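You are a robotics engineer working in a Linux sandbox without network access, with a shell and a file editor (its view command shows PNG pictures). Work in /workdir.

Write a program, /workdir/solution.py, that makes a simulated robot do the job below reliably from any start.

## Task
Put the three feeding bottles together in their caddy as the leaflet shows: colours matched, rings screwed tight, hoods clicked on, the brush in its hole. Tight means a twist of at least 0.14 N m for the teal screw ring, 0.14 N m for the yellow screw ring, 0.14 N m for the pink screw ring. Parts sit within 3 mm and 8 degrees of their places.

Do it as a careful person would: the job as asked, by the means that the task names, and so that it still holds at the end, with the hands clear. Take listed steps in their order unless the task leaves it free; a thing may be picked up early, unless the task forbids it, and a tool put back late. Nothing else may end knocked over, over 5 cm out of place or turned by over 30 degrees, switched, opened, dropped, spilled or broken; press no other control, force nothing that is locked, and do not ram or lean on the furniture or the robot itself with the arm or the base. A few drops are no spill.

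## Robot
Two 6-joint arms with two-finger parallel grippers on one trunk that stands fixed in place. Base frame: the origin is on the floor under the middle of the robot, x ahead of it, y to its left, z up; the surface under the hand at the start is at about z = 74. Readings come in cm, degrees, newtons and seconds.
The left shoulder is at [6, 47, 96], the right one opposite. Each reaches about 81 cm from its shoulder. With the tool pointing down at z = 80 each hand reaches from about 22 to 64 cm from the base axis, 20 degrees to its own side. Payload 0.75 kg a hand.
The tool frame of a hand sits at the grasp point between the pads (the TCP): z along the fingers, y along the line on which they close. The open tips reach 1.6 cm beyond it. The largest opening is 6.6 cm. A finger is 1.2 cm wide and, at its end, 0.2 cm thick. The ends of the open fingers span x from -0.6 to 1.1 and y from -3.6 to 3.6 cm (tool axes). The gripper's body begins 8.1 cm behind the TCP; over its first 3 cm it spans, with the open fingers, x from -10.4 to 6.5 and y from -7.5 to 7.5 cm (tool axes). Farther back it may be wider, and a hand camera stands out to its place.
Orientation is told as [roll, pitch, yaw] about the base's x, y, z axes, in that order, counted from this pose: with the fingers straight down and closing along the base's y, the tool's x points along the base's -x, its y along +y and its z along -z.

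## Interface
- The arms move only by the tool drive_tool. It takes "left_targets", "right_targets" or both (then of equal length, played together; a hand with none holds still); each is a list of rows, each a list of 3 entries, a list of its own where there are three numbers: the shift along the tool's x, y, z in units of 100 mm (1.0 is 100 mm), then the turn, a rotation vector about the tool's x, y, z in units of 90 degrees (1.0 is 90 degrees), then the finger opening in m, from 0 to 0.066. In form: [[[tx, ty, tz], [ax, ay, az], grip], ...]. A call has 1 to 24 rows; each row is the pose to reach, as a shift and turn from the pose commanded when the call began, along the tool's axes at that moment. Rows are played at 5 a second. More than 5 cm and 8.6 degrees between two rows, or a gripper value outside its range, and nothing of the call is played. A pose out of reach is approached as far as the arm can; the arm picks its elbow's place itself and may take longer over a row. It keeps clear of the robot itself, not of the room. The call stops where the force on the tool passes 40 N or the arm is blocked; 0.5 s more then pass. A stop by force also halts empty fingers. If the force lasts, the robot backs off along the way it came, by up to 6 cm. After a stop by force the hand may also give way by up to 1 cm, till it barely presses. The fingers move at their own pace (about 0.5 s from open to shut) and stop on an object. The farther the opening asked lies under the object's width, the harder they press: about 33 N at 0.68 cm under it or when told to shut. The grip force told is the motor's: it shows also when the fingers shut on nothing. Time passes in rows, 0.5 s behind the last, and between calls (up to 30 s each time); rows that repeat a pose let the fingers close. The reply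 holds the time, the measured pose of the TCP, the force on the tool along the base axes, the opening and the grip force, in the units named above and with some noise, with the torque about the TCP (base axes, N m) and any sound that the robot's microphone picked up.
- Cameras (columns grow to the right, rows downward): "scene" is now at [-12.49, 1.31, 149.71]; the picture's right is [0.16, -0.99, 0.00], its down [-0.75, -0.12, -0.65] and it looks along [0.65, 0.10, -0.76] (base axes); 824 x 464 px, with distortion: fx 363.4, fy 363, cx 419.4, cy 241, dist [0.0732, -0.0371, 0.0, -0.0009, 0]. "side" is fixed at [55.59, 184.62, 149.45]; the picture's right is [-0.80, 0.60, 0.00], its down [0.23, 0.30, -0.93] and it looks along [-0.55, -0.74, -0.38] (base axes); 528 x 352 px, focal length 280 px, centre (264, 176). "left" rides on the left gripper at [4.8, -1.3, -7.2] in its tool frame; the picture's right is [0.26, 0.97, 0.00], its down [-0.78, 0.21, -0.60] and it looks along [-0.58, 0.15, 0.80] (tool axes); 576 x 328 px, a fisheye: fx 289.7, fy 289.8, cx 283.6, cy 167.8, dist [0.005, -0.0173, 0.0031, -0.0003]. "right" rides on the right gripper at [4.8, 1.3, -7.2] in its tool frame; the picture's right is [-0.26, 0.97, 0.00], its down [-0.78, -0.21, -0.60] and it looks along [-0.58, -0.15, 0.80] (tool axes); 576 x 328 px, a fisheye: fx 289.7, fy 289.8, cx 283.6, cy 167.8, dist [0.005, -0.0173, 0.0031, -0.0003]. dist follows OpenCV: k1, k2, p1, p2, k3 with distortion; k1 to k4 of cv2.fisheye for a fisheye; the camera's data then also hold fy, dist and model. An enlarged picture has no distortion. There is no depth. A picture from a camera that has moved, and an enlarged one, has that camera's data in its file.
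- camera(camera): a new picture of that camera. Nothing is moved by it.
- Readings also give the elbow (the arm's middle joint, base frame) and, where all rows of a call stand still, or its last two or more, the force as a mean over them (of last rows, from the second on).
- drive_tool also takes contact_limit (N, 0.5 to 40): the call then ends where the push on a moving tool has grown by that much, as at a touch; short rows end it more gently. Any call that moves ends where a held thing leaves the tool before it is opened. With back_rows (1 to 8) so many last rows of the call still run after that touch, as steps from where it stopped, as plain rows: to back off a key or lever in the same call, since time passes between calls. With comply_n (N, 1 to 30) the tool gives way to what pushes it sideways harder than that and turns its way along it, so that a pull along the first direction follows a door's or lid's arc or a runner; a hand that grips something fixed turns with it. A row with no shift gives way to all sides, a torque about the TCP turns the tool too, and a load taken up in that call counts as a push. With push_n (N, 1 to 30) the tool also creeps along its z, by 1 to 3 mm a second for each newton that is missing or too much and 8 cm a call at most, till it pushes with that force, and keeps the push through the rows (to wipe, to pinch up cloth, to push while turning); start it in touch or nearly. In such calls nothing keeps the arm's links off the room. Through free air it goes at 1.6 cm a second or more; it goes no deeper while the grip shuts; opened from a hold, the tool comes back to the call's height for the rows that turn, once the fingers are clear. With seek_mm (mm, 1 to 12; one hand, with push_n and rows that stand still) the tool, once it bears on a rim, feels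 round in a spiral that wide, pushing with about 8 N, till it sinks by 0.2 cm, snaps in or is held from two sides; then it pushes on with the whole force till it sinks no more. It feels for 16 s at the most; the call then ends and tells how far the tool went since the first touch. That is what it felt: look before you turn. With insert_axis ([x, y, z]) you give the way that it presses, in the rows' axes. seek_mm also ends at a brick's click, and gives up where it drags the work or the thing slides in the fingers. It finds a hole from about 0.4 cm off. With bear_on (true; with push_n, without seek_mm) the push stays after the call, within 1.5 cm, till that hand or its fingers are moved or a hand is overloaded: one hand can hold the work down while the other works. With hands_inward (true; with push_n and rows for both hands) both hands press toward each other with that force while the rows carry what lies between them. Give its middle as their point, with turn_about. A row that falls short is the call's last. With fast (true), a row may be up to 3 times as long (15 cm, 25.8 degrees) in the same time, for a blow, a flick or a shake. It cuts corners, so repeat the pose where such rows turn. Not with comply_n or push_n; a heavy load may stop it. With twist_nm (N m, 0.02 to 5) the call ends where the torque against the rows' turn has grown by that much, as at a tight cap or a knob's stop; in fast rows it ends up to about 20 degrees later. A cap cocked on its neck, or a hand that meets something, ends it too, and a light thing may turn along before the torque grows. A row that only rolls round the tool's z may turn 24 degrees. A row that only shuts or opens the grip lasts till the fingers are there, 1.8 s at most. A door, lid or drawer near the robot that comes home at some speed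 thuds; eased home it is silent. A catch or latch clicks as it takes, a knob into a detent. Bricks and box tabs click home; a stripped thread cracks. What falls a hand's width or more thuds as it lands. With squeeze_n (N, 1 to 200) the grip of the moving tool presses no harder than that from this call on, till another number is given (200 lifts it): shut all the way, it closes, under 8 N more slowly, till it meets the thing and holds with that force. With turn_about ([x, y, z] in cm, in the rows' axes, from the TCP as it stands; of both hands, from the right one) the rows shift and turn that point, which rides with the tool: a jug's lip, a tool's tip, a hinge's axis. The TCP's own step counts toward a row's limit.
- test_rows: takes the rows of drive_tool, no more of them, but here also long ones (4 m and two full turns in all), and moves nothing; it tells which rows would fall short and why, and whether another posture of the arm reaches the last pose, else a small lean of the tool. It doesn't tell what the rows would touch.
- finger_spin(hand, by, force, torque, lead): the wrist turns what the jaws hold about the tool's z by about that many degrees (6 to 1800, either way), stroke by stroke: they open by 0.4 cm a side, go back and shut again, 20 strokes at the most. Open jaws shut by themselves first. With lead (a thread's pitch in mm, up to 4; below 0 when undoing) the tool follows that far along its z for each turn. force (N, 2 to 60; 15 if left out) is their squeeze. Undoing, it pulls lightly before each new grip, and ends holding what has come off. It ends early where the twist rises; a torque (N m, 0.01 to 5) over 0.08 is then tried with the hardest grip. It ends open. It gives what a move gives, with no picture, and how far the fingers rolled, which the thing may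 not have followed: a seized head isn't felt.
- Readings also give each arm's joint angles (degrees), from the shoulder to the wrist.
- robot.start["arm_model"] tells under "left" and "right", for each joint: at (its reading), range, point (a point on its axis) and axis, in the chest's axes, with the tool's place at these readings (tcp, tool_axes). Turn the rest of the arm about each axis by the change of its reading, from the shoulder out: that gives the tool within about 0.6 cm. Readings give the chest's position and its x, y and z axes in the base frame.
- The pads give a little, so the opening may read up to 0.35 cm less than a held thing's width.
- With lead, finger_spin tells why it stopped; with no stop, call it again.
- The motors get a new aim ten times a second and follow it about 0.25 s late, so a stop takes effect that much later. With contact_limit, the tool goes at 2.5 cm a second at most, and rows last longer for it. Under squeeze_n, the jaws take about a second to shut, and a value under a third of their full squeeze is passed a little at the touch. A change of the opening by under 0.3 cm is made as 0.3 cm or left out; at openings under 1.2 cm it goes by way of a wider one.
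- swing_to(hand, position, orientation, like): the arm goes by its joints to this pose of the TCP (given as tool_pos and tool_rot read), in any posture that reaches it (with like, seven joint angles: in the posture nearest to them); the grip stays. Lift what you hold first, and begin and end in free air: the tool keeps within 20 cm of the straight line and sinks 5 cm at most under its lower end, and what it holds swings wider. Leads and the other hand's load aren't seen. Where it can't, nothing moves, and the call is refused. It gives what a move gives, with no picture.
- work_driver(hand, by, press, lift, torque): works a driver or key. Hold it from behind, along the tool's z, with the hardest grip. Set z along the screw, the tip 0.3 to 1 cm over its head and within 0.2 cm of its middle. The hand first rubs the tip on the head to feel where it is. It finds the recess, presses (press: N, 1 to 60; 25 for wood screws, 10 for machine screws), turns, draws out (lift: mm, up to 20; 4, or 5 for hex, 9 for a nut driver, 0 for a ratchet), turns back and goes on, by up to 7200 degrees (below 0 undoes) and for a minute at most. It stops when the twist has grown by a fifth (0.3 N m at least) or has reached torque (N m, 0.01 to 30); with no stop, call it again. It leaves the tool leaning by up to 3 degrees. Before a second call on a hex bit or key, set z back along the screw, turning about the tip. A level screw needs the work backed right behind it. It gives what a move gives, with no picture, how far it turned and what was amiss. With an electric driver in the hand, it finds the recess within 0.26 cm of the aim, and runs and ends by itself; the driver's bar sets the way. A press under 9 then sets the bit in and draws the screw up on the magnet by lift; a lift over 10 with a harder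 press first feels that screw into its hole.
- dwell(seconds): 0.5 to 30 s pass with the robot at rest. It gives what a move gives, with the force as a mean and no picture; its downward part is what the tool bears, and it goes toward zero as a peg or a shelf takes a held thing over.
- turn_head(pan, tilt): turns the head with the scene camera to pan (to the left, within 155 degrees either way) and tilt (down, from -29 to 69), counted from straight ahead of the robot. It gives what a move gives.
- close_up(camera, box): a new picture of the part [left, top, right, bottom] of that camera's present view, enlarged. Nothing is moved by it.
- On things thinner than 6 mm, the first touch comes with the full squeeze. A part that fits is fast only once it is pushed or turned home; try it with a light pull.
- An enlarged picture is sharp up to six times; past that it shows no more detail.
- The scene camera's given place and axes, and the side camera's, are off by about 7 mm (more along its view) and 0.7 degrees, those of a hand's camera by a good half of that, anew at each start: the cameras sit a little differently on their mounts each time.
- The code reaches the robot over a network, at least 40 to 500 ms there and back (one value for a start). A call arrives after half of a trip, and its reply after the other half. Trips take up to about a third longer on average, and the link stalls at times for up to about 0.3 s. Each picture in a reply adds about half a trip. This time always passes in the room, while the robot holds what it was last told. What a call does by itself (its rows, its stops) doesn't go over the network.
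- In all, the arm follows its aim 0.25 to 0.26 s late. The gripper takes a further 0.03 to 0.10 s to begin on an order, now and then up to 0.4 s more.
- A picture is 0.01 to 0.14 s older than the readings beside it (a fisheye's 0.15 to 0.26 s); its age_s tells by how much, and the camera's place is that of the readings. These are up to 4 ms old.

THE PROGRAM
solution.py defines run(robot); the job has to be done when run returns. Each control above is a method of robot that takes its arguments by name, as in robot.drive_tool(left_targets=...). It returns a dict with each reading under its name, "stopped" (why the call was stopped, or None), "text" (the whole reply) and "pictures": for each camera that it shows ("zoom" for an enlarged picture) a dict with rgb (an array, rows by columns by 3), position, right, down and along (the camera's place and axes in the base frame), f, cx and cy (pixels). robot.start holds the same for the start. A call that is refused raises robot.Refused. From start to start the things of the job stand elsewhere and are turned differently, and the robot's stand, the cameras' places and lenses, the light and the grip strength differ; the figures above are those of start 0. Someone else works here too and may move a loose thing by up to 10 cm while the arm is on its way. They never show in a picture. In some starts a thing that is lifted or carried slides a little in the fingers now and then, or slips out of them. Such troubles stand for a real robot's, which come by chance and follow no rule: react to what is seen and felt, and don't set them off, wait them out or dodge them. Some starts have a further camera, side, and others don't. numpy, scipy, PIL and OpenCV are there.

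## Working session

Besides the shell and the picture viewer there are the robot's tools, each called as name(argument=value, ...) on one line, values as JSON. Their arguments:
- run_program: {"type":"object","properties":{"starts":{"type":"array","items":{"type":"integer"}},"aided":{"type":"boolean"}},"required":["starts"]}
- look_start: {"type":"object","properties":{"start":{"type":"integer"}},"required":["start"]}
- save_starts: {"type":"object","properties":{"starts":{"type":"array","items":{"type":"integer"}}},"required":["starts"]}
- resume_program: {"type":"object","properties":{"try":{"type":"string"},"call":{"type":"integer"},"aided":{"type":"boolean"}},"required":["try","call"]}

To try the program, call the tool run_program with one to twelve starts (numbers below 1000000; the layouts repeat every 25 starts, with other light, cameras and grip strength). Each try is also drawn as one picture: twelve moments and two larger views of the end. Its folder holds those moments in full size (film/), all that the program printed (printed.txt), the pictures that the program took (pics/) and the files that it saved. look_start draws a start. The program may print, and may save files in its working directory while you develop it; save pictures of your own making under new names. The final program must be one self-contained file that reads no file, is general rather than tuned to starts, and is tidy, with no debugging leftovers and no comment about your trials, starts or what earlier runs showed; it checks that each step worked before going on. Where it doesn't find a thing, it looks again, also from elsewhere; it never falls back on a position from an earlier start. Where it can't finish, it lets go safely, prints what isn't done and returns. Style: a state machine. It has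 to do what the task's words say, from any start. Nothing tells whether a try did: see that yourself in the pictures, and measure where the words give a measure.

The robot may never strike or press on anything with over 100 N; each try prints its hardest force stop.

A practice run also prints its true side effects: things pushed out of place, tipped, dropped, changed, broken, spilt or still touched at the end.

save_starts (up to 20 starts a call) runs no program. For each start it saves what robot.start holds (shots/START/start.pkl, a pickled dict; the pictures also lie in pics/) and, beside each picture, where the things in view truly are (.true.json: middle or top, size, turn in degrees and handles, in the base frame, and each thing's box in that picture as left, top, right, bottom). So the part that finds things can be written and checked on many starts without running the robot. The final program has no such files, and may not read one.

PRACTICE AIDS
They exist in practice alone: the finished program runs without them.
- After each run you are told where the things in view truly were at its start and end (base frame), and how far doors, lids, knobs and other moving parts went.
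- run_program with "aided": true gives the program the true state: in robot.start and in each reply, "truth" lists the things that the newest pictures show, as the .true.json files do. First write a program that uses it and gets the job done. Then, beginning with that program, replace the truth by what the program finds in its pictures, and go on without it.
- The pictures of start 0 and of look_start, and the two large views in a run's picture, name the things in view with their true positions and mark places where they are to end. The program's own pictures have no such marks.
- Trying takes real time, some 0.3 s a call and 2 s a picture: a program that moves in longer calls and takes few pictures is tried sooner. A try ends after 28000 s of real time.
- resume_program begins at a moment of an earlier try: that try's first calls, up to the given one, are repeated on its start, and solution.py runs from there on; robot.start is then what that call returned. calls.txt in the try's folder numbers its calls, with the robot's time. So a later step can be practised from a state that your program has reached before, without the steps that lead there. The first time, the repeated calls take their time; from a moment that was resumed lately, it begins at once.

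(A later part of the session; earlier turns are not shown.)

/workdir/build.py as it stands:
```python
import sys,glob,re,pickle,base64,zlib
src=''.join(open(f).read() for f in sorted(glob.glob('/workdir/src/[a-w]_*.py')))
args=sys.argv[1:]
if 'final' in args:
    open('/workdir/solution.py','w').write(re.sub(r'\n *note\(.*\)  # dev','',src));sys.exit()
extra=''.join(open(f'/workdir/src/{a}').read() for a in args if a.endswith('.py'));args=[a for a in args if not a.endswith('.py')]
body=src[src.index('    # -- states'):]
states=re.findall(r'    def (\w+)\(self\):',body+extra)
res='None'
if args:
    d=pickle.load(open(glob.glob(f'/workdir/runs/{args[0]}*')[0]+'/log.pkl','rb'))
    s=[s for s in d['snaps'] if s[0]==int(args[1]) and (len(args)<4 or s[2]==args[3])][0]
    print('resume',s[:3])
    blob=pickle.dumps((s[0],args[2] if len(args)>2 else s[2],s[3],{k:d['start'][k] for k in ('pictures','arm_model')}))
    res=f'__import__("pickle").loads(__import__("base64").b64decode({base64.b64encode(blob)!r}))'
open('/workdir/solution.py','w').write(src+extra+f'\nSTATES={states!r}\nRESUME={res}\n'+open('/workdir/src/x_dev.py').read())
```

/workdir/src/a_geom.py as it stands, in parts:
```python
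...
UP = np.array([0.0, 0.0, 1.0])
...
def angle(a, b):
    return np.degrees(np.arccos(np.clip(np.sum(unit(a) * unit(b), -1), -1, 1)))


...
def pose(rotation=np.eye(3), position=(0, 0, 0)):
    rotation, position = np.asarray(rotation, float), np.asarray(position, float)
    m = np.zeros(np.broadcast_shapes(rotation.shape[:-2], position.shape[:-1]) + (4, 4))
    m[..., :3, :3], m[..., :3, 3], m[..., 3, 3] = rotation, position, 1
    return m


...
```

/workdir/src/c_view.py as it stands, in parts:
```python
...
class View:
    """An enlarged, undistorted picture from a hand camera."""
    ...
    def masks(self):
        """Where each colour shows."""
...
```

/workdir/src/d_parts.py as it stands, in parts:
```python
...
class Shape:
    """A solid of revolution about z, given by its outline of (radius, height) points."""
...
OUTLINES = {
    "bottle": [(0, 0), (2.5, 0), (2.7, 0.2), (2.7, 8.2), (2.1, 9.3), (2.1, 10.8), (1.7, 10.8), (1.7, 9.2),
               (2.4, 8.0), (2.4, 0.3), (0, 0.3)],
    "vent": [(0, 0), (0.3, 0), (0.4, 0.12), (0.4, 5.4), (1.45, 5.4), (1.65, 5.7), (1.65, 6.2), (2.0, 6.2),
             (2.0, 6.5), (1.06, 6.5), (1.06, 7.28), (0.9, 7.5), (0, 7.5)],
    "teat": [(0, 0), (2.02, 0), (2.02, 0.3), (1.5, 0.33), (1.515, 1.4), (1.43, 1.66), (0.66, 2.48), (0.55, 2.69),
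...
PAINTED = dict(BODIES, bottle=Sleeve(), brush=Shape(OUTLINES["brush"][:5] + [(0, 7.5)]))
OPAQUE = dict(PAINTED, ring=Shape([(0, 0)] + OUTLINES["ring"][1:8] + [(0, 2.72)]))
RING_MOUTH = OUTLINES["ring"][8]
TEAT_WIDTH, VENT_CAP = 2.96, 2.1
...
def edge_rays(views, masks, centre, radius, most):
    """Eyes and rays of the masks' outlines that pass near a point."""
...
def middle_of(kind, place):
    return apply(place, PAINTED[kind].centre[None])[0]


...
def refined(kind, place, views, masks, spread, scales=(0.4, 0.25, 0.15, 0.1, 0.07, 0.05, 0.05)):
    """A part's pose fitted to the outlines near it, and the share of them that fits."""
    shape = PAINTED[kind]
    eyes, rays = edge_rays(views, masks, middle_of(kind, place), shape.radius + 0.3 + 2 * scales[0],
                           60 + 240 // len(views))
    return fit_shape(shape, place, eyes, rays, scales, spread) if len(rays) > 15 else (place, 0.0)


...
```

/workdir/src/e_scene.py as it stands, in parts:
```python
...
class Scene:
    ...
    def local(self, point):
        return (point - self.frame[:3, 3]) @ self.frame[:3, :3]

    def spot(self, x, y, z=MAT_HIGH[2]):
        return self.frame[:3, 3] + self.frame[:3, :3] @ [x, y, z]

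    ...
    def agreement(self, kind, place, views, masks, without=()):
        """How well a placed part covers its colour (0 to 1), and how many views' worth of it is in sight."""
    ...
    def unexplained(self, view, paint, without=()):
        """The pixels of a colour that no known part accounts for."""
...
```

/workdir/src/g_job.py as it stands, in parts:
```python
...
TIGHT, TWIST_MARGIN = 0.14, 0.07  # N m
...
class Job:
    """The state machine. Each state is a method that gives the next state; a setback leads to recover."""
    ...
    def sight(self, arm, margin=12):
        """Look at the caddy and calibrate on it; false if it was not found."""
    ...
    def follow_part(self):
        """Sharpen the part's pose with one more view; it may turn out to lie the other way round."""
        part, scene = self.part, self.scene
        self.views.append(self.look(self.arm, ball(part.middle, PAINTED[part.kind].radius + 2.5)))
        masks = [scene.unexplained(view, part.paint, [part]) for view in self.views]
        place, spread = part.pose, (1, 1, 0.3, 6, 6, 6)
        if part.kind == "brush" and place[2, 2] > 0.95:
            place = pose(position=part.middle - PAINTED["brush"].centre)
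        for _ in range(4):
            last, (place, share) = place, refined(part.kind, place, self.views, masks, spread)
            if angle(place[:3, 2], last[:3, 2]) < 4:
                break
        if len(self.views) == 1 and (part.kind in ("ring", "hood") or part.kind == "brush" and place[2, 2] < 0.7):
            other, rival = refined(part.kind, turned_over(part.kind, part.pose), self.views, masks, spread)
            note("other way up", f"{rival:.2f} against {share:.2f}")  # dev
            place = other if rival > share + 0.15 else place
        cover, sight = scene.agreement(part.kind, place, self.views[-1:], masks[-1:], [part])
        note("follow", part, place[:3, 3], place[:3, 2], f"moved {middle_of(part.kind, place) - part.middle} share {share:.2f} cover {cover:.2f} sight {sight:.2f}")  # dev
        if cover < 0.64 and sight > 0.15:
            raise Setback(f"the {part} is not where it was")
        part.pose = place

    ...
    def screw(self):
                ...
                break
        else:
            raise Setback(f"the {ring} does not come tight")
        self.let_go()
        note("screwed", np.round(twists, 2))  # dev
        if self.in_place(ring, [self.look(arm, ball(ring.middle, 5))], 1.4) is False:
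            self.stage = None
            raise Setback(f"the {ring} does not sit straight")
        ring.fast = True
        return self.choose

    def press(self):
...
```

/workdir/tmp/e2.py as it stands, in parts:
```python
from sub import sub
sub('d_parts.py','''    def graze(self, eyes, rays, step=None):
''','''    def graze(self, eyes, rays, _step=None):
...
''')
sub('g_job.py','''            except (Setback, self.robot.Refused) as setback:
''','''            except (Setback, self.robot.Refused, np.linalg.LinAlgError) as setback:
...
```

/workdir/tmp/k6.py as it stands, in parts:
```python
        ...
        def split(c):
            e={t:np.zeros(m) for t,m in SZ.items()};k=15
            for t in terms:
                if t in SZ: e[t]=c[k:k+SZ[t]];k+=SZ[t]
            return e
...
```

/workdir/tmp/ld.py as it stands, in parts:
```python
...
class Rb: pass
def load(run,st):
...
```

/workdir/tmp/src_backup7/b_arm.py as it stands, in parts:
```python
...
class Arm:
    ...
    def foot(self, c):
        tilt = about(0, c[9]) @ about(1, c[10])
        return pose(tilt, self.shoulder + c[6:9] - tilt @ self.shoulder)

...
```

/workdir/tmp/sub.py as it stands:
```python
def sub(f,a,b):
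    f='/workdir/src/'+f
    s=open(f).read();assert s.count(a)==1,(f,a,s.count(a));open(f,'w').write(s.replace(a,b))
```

View /workdir/tmp/b.png

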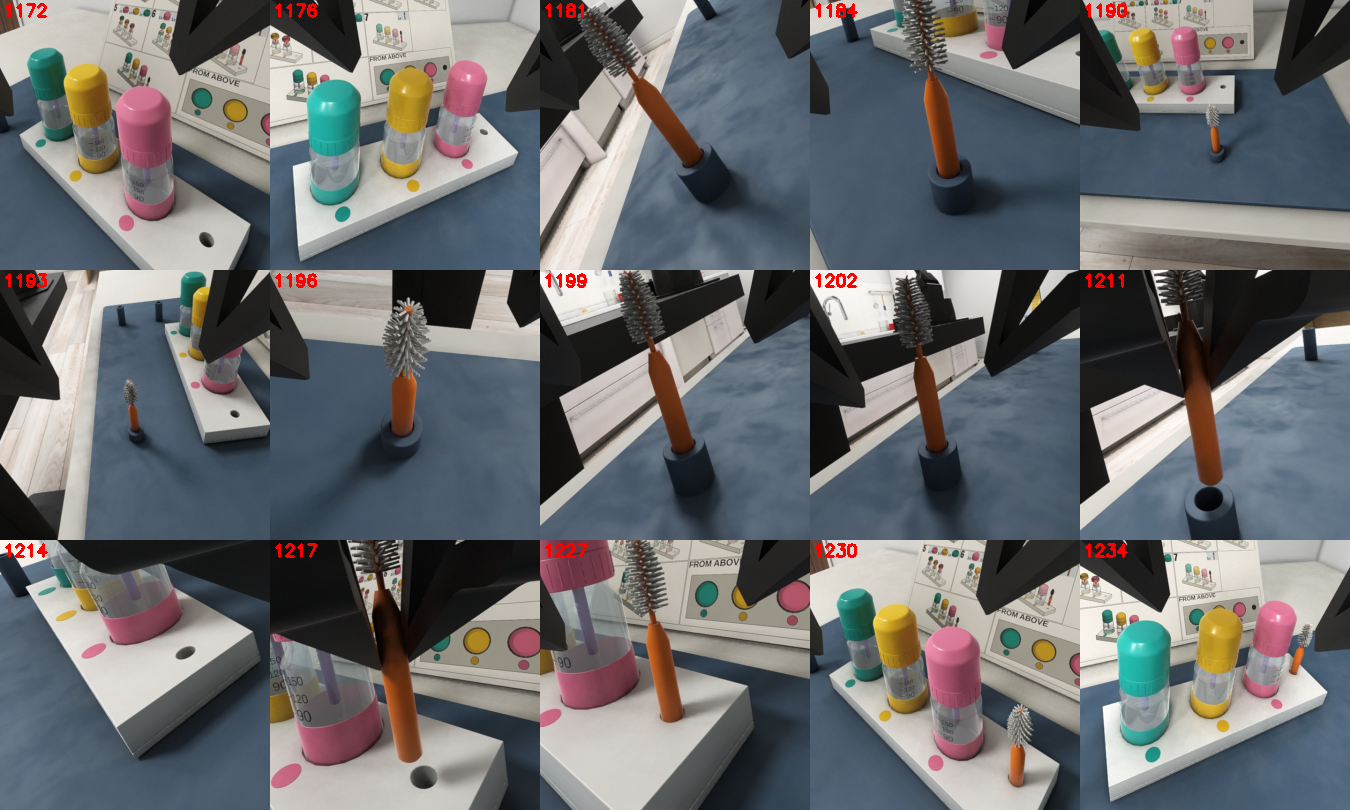

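View /workdir/tmp/a.png

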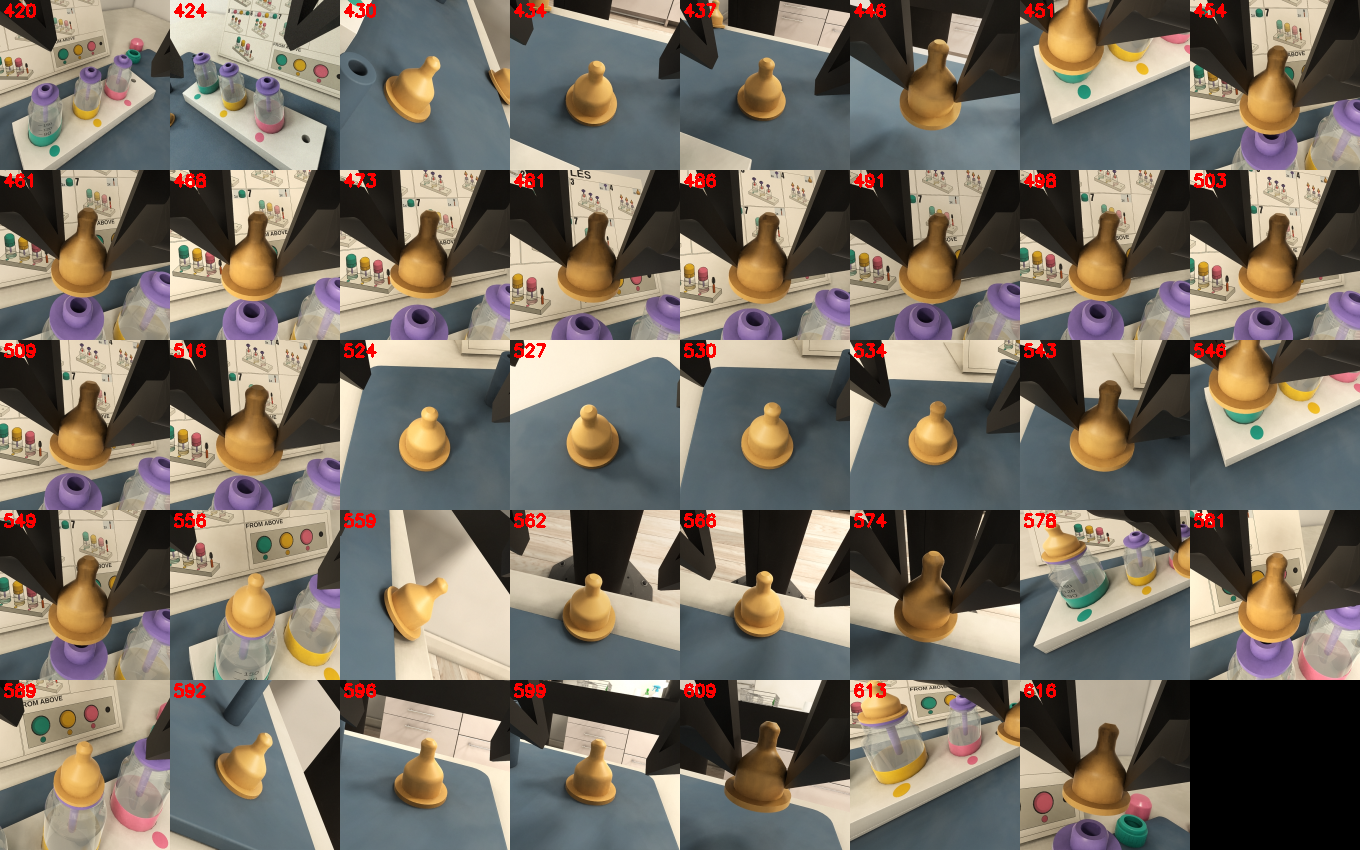

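save_starts(starts=[119])

```text
shots/119: start.pkl, pics/000_scene.true.json, pics/000_right.true.json, pics/000_left.true.json, pics/000_side.true.json
```

```bash
cd /workdir/tmp; cat ../runs/028_start119/pics/1181_zoom.json | head -c 900; echo; head -c 300 ../runs/028_start119/pics/006_zoom.json;  ls ../runs/028_start119/pics | grep png | sort -n | head -50 | tr '\n' ' '
```

```text
{"position": [45.92, -17.3, 86.78], "right": [-0.8253, -0.0893, 0.5576], "down": [0.4982, 0.3499, 0.7933], "along": [-0.2659, 0.9325, -0.2443], "f": 691.3, "cx": 269.3, "cy": 528.2, "age_s": 0.202}
{"position": [34.25, 19.57, 110.24], "right": [0.8036, 0.5848, 0.1106], "down": [0.2093, -0.4518, 0.8672], "along": [0.5571, -0.6737, -0.4855], "f": 460.7, "cx": 289.3, "cy": 433.8, "age_s": 0.256}000_left.png 000_right.png 000_scene.png 000_side.png 006_zoom.png 009_zoom.png 013_zoom.png 017_zoom.png 021_zoom.png 025_zoom.png 029_zoom.png 033_zoom.png 037_zoom.png 041_zoom.png 045_zoom.png 052_zoom.png 056_zoom.png 060_zoom.png 065_zoom.png 069_zoom.png 076_zoom.png 079_zoom.png 083_zoom.png 086_zoom.png 091_zoom.png 095_zoom.png 098_zoom.png 103_zoom.png 108_zoom.png 112_zoom.png 115_zoom.png 119_zoom.png 122_zoom.png 126_zoom.png 129_zoom.png 133_zoom.png 136_zoom.png 139_zoom.png 144_zoom.png 147_zoom.png 150_zoom.png 154_zoom.png 158_zoom.png 162_zoom.png 165_zoom.png 168_zoom.png 172_zoom.png 175_zoom.png 178_zoom.png 182_zoom.png 
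```

```bash
cd /workdir/tmp; export OMP_NUM_THREADS=1 OPENBLAS_NUM_THREADS=1; cat > fin.py <<'E'
from lg import *
import json
def note(*a): print(*a)
import ld; ld.note=note
class Fin:
    def __init__(s,run,st):
        s.dir=glob.glob(f'/workdir/runs/{int(run):03d}_start{st}')[0];r=Rb();r.start=pickle.load(open(f'/workdir/shots/{st}/start.pkl','rb'));s.job=j=Job(r)
        s.N=sorted(int(os.path.basename(f).split('_')[0]) for f in glob.glob(s.dir+'/pics/*_zoom.png'))
        for k,n in enumerate(s.N[:28]):
            arm=j.arms[k>=14];j.look=lambda *a:s.view(n,arm);j.sight(arm)
    def view(s,n,arm):
        p=json.load(open(f'{s.dir}/pics/{n:03d}_zoom.json'));p['rgb']=cv2.imread(f'{s.dir}/pics/{n:03d}_zoom.png')[:,:,::-1].copy();return View(arm,p)
E
cat > t63.py <<'E'
from fin import *
F=Fin(28,119);j=F.job;print(j.scene.caddy[:3,3],len(j.sightings));j.scene.boxes.pop('unseen');j.scene.boxes.pop('leaflet')
part=j.scene.parts[-1];arm=j.arms[1]
for dx,dy,dz in [(0,0,0),(.3,.3,0),(-.3,.3,0.3),(.4,-.4,-.3),(-.4,-.4,.4),(0,0,.6)]:
  out=''
  for lean in (6,1,.3):
    part.pose=pose(position=j.scene.spot(-15+dx,-14.8+dy,-3+dz));V=[];c=[]
    for n in (1181,1184):
        V.append(F.view(n,arm));masks=[j.scene.unexplained(v,part.paint,[part]) for v in V]
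        place=pose(position=part.middle-PAINTED['brush'].centre)
        for _ in range(4):
            last,(place,share)=place,refined(part.kind,place,V,masks,(1,1,.3,lean,lean,6))
            if angle(place[:3,2],last[:3,2])<4: break
        c.append(j.scene.agreement(part.kind,place,V[-1:],masks[-1:],[part])[0]);part.pose=place
    out+=f' | {np.array(c)} tilt {angle(part.pose[:3,2],UP):.1f} {(j.scene.local(part.middle)-[-15,-14.8,.75])}'
  print(out)
E
python3 t63.py
```

```text
[53.43 12.32 78.1 ] 23
 | [0.9  0.87] tilt 0.3 [-0.03  0.03  0.1 ] | [0.86 0.9 ] tilt 0.1 [-0.04  0.03  0.06] | [0.86 0.9 ] tilt 0.0 [-0.04  0.02  0.06]
 | [0.92 0.4 ] tilt 1.4 [-0.31  0.54 -0.08] | [0.86 0.9 ] tilt 0.1 [-0.04  0.03  0.05] | [0.86 0.89] tilt 0.0 [-0.04  0.02  0.05]
 | [0.86 0.  ] tilt 1.0 [-0.66  1.2   0.37] | [0.88 0.  ] tilt 0.1 [-0.67  1.22  0.36] | [0.87 0.  ] tilt 0.0 [-0.67  1.22  0.37]
 | [0.91 0.23] tilt 0.6 [-0.38  0.68 -0.16] | [0.87 0.24] tilt 0.1 [-0.37  0.64 -0.15] | [0.87 0.24] tilt 0.0 [-0.37  0.65 -0.15]
 | [0.83 0.87] tilt 0.1 [-0.04  0.02  0.4 ] | [0.81 0.87] tilt 0.0 [-0.04  0.02  0.35] | [0.82 0.87] tilt 0.0 [-0.04  0.02  0.36]
 | [0.81 0.26] tilt 2.7 [-0.4   0.71  0.73] | [0.78 0.37] tilt 0.1 [-0.29  0.5   0.74] | [0.79 0.4 ] tilt 0.0 [-0.27  0.45  0.73]
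```

```bash
cd /workdir/tmp; export OMP_NUM_THREADS=1 OPENBLAS_NUM_THREADS=1; cat > e3.py <<'E'
from sub import sub
sub('d_parts.py','''    shape = PAINTED[kind]
    eyes, rays = edge_rays(views, masks, middle_of(kind, place), shape.radius + 0.3 + 2 * scales[0],
''','''    shape = STANDING_BRUSH if kind == "brush" and place[2, 2] > 0.95 else PAINTED[kind]
    eyes, rays = edge_rays(views, masks, middle_of(kind, place), PAINTED[kind].radius + 0.3 + 2 * scales[0],
''')
sub('d_parts.py','''RING_MOUTH = ''','''# A brush stands only in a hole, which hides its foot.
STANDING_BRUSH = Shape([(0, 2), (0.6, 2)] + OUTLINES["brush"][3:5] + [(0, 7.5)])
RING_MOUTH = ''')
E
python3 e3.py; python3 t63.py; python3 t62.py
```

```text
[53.43 12.32 78.1 ] 23
 | [0.85 0.9 ] tilt 0.1 [-0.04  0.02  0.02] | [0.85 0.9 ] tilt 0.1 [-0.04  0.02  0.02] | [0.85 0.9 ] tilt 0.0 [-0.04  0.02  0.02]
 | [0.85 0.9 ] tilt 0.1 [-0.04  0.02  0.02] | [0.85 0.9 ] tilt 0.1 [-0.04  0.02  0.02] | [0.85 0.9 ] tilt 0.0 [-0.04  0.02  0.02]
 | [0.83 0.9 ] tilt 0.2 [-0.04  0.02  0.02] | [0.83 0.9 ] tilt 0.1 [-0.04  0.02  0.03] | [0.83 0.9 ] tilt 0.0 [-0.04  0.02  0.02]
 | [0.85 0.9 ] tilt 0.2 [-0.04  0.01  0.02] | [0.85 0.9 ] tilt 0.1 [-0.04  0.02  0.02] | [0.85 0.9 ] tilt 0.0 [-0.04  0.02  0.02]
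 | [0.74 0.9 ] tilt 0.4 [-0.04  0.01  0.04] | [0.77 0.9 ] tilt 0.1 [-0.04  0.01  0.03] | [0.77 0.9 ] tilt 0.0 [-0.04  0.02  0.03]
 | [0.71 0.9 ] tilt 0.6 [-0.05  0.    0.05] | [0.8  0.89] tilt 0.2 [-0.05  0.    0.24] | [0.8  0.89] tilt 0.0 [-0.04  0.    0.3 ]
025  58 | [0.87 0.87 0.86] tilt 0.4 [-0.12  0.01 -0.01] | [0.87 0.88 0.87] tilt 0.4 [-0.12  0.01 -0.01] | [0.85 0.87 0.87] tilt 0.2 [-0.12  0.01 -0.02]
026  75 | [0.93 0.91 0.85] tilt 0.4 [-0.03  0.02 -0.08] | [0.93 0.91 0.85] tilt 0.4 [-0.03  0.02 -0.08] | [0.92 0.9  0.85] tilt 0.2 [-0.03  0.02 -0.08]
026  76 | [0.91 0.93 0.88] tilt 0.5 [-0.15  0.02 -0.07] | [0.91 0.93 0.88] tilt 0.4 [-0.15  0.02 -0.07] | [0.88 0.93 0.89] tilt 0.2 [-0.15  0.02 -0.07]
026  77 | [0.85 0.91 0.92] tilt 0.5 [-0.08 -0.05 -0.08] | [0.85 0.91 0.92] tilt 0.5 [-0.08 -0.05 -0.08] | [0.84 0.91 0.92] tilt 0.3 [-0.08 -0.05 -0.08]
026  78 | [0.85 0.89 0.91] tilt 0.3 [-0.1  -0.   -0.12] | [0.85 0.89 0.91] tilt 0.3 [-0.1  -0.   -0.12] | [0.85 0.91 0.91] tilt 0.2 [-0.1  -0.   -0.13]
026  82 | [0.87 0.86 0.89] tilt 2.1 [-0.1   0.02 -0.03] | [0.87 0.86 0.89] tilt 1.9 [-0.1   0.02 -0.03] | [0.87 0.91 0.87] tilt 0.6 [-0.12  0.03 -0.05]
026  86 | [0.84 0.89 0.89] tilt 0.8 [-0.21  0.   -0.05] | [0.83 0.89 0.89] tilt 0.7 [-0.21  0.   -0.05] | [0.84 0.89 0.89] tilt 0.4 [-0.2   0.   -0.06]
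026  87 | [0.82 0.87 0.89] tilt 0.7 [-0.07 -0.02 -0.09] | [0.82 0.87 0.89] tilt 0.7 [-0.07 -0.02 -0.09] | [0.82 0.87 0.88] tilt 0.3 [-0.07 -0.01 -0.11]
026  88 | [0.83 0.91 0.89] tilt 0.4 [-0.14 -0.07 -0.05] | [0.83 0.91 0.89] tilt 0.4 [-0.14 -0.07 -0.05] | [0.84 0.9  0.88] tilt 0.2 [-0.14 -0.08 -0.05]
026  89 | [0.52] tilt 1.9 [-0.03 -0.1  -0.12] | [0.52] tilt 1.8 [-0.03 -0.1  -0.12] | [0.55] tilt 0.2 [-0.06 -0.06 -0.14]
026  93 | [0.84 0.89 0.88] tilt 1.3 [-0.1  -0.02 -0.03] | [0.84 0.89 0.88] tilt 1.2 [-0.1  -0.02 -0.03] | [0.85 0.89 0.88] tilt 0.7 [-0.11 -0.02 -0.03]
027 109 | [0.81 0.9  0.85] tilt 0.6 [-0.1   0.07 -0.02] | [0.81 0.9  0.85] tilt 0.6 [-0.1   0.07 -0.02] | [0.81 0.9  0.85] tilt 0.3 [-0.1   0.06 -0.02]
027 110 | [0.86 0.86 0.88] tilt 0.8 [-0.14 -0.03 -0.08] | [0.86 0.86 0.88] tilt 0.7 [-0.14 -0.03 -0.08] | [0.86 0.85 0.87] tilt 0.4 [-0.14 -0.04 -0.08]
027  79 | [0.79 0.86 0.82] tilt 0.6 [-0.08 -0.02 -0.04] | [0.79 0.86 0.83] tilt 0.6 [-0.08 -0.02 -0.04] | [0.8  0.86 0.82] tilt 0.4 [-0.09 -0.02 -0.04]
027  80 | [0.83 0.89 0.82] tilt 0.4 [-0.08 -0.04 -0.07] | [0.83 0.9  0.85] tilt 0.3 [-0.08 -0.04 -0.07] | [0.84 0.89 0.85] tilt 0.2 [-0.08 -0.04 -0.06]
027  81 | [0.86 0.91 0.92] tilt 0.5 [-0.15 -0.05 -0.04] | [0.86 0.91 0.92] tilt 0.5 [-0.15 -0.05 -0.04] | [0.85 0.93 0.91] tilt 0.3 [-0.15 -0.05 -0.04]
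027  83 | [0.86 0.88 0.92] tilt 1.0 [-0.08  0.02  0.03] | [0.86 0.88 0.91] tilt 0.9 [-0.09  0.02  0.02] | [0.85 0.88 0.91] tilt 0.3 [-0.09  0.03 -0.  ]
027  90 | [0.86 0.9  0.89] tilt 0.6 [-0.11  0.03 -0.02] | [0.86 0.9  0.89] tilt 0.6 [-0.11  0.03 -0.02] | [0.85 0.9  0.89] tilt 0.3 [-0.11  0.03 -0.02]
027  91 | [0.83 0.9  0.82] tilt 0.7 [-0.08 -0.02 -0.1 ] | [0.84 0.9  0.82] tilt 0.7 [-0.08 -0.02 -0.1 ] | [0.84 0.9  0.82] tilt 0.4 [-0.08 -0.03 -0.1 ]
027  92 | [0.9  0.89] tilt 0.3 [-0.04 -0.02 -0.16] | [0.9  0.89] tilt 0.3 [-0.04 -0.01 -0.16] | [0.9  0.87] tilt 0.1 [-0.03 -0.02 -0.17]
027  96 | [0.87 0.93 0.89] tilt 1.2 [-0.1   0.03 -0.08] | [0.87 0.93 0.89] tilt 1.2 [-0.1   0.02 -0.08] | [0.89 0.92 0.89] tilt 0.6 [-0.09  0.01 -0.1 ]
027  97 | [0.86 0.86 0.87] tilt 0.7 [-0.16  0.02 -0.04] | [0.86 0.86 0.86] tilt 0.8 [-0.16  0.01 -0.04] | [0.86 0.89 0.86] tilt 0.5 [-0.16  0.01 -0.05]
027  98 | [0.84 0.88 0.91] tilt 0.3 [-0.14  0.03 -0.07] | [0.84 0.88 0.91] tilt 0.3 [-0.14  0.03 -0.07] | [0.84 0.88 0.88] tilt 0.2 [-0.14  0.03 -0.06]
```

```bash
cd /workdir/tmp; export OMP_NUM_THREADS=1 OPENBLAS_NUM_THREADS=1; cat > e4.py <<'E'
from sub import sub
sub('g_job.py','''            place = pose(position=part.middle - PAINTED["brush"].centre)
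''','''            place, spread = pose(position=part.middle - PAINTED["brush"].centre), (1, 1, 0.3, 0.5, 0.5, 6)
''')
sub('g_job.py','''        ring.fast = True
''','''        ring.fast = True
        print(f"The {ring} has twice borne a twist of {min(sorted(twists)[-2], TIGHT + TWIST_MARGIN):.2f} N m or more.")
''')
E
python3 e4.py; cat t50.py; (for s in 92 96 109; do python3 t50.py 27 $s | tail -3; done) & (for s in 80 81 83; do python3 t50.py 27 $s | tail -3; done); wait; cd ..; python3 build.py final;  awk 'length>120{print FILENAME": "FNR": "length}' solution.py
```

```text
from lg import *
import time
L=Log(sys.argv[1],sys.argv[2]);S=[s for s in L.d['snaps'] if s[2]=='survey'][0];j=L.job(S[0],'survey');a,b=L.span('survey')
V=L.views(a,b,j);t=time.process_time()
j.scene.boxes.pop('unseen');j.scene.boxes['robot']=(pose(),*ROBOT_PLATE);j.scene.find_leaflet(V);j.scene.observe(V);print('observe',time.process_time()-t)
T={}
for c in L.d['log'][:b]:
    for t in things(c[3]): T[t['name'],tuple(t['centre'])]=(*kind_of(t['name']),t)
print(brief(j.scene,list(T.values())))
observe 28.716311804999997
off [ 0.45 -0.31] tan teat: [ 0.9 -0.1 -0.3] 5/26
observe 33.900395536
off [ 0.57 -0.06] 
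observe 29.615313291
off [0.23 0.17] tan teat: [ 0.5 -0.2  0.1] 10/29
observe 29.600671729
off [0.93 0.33] 
observe 27.913106391
off [-0.27  0.1 ] 
observe 26.768827671999997
off [-0.08 -0.09] 
```

```bash
cd /workdir; python3 build.py
```

```text
(no output)
```

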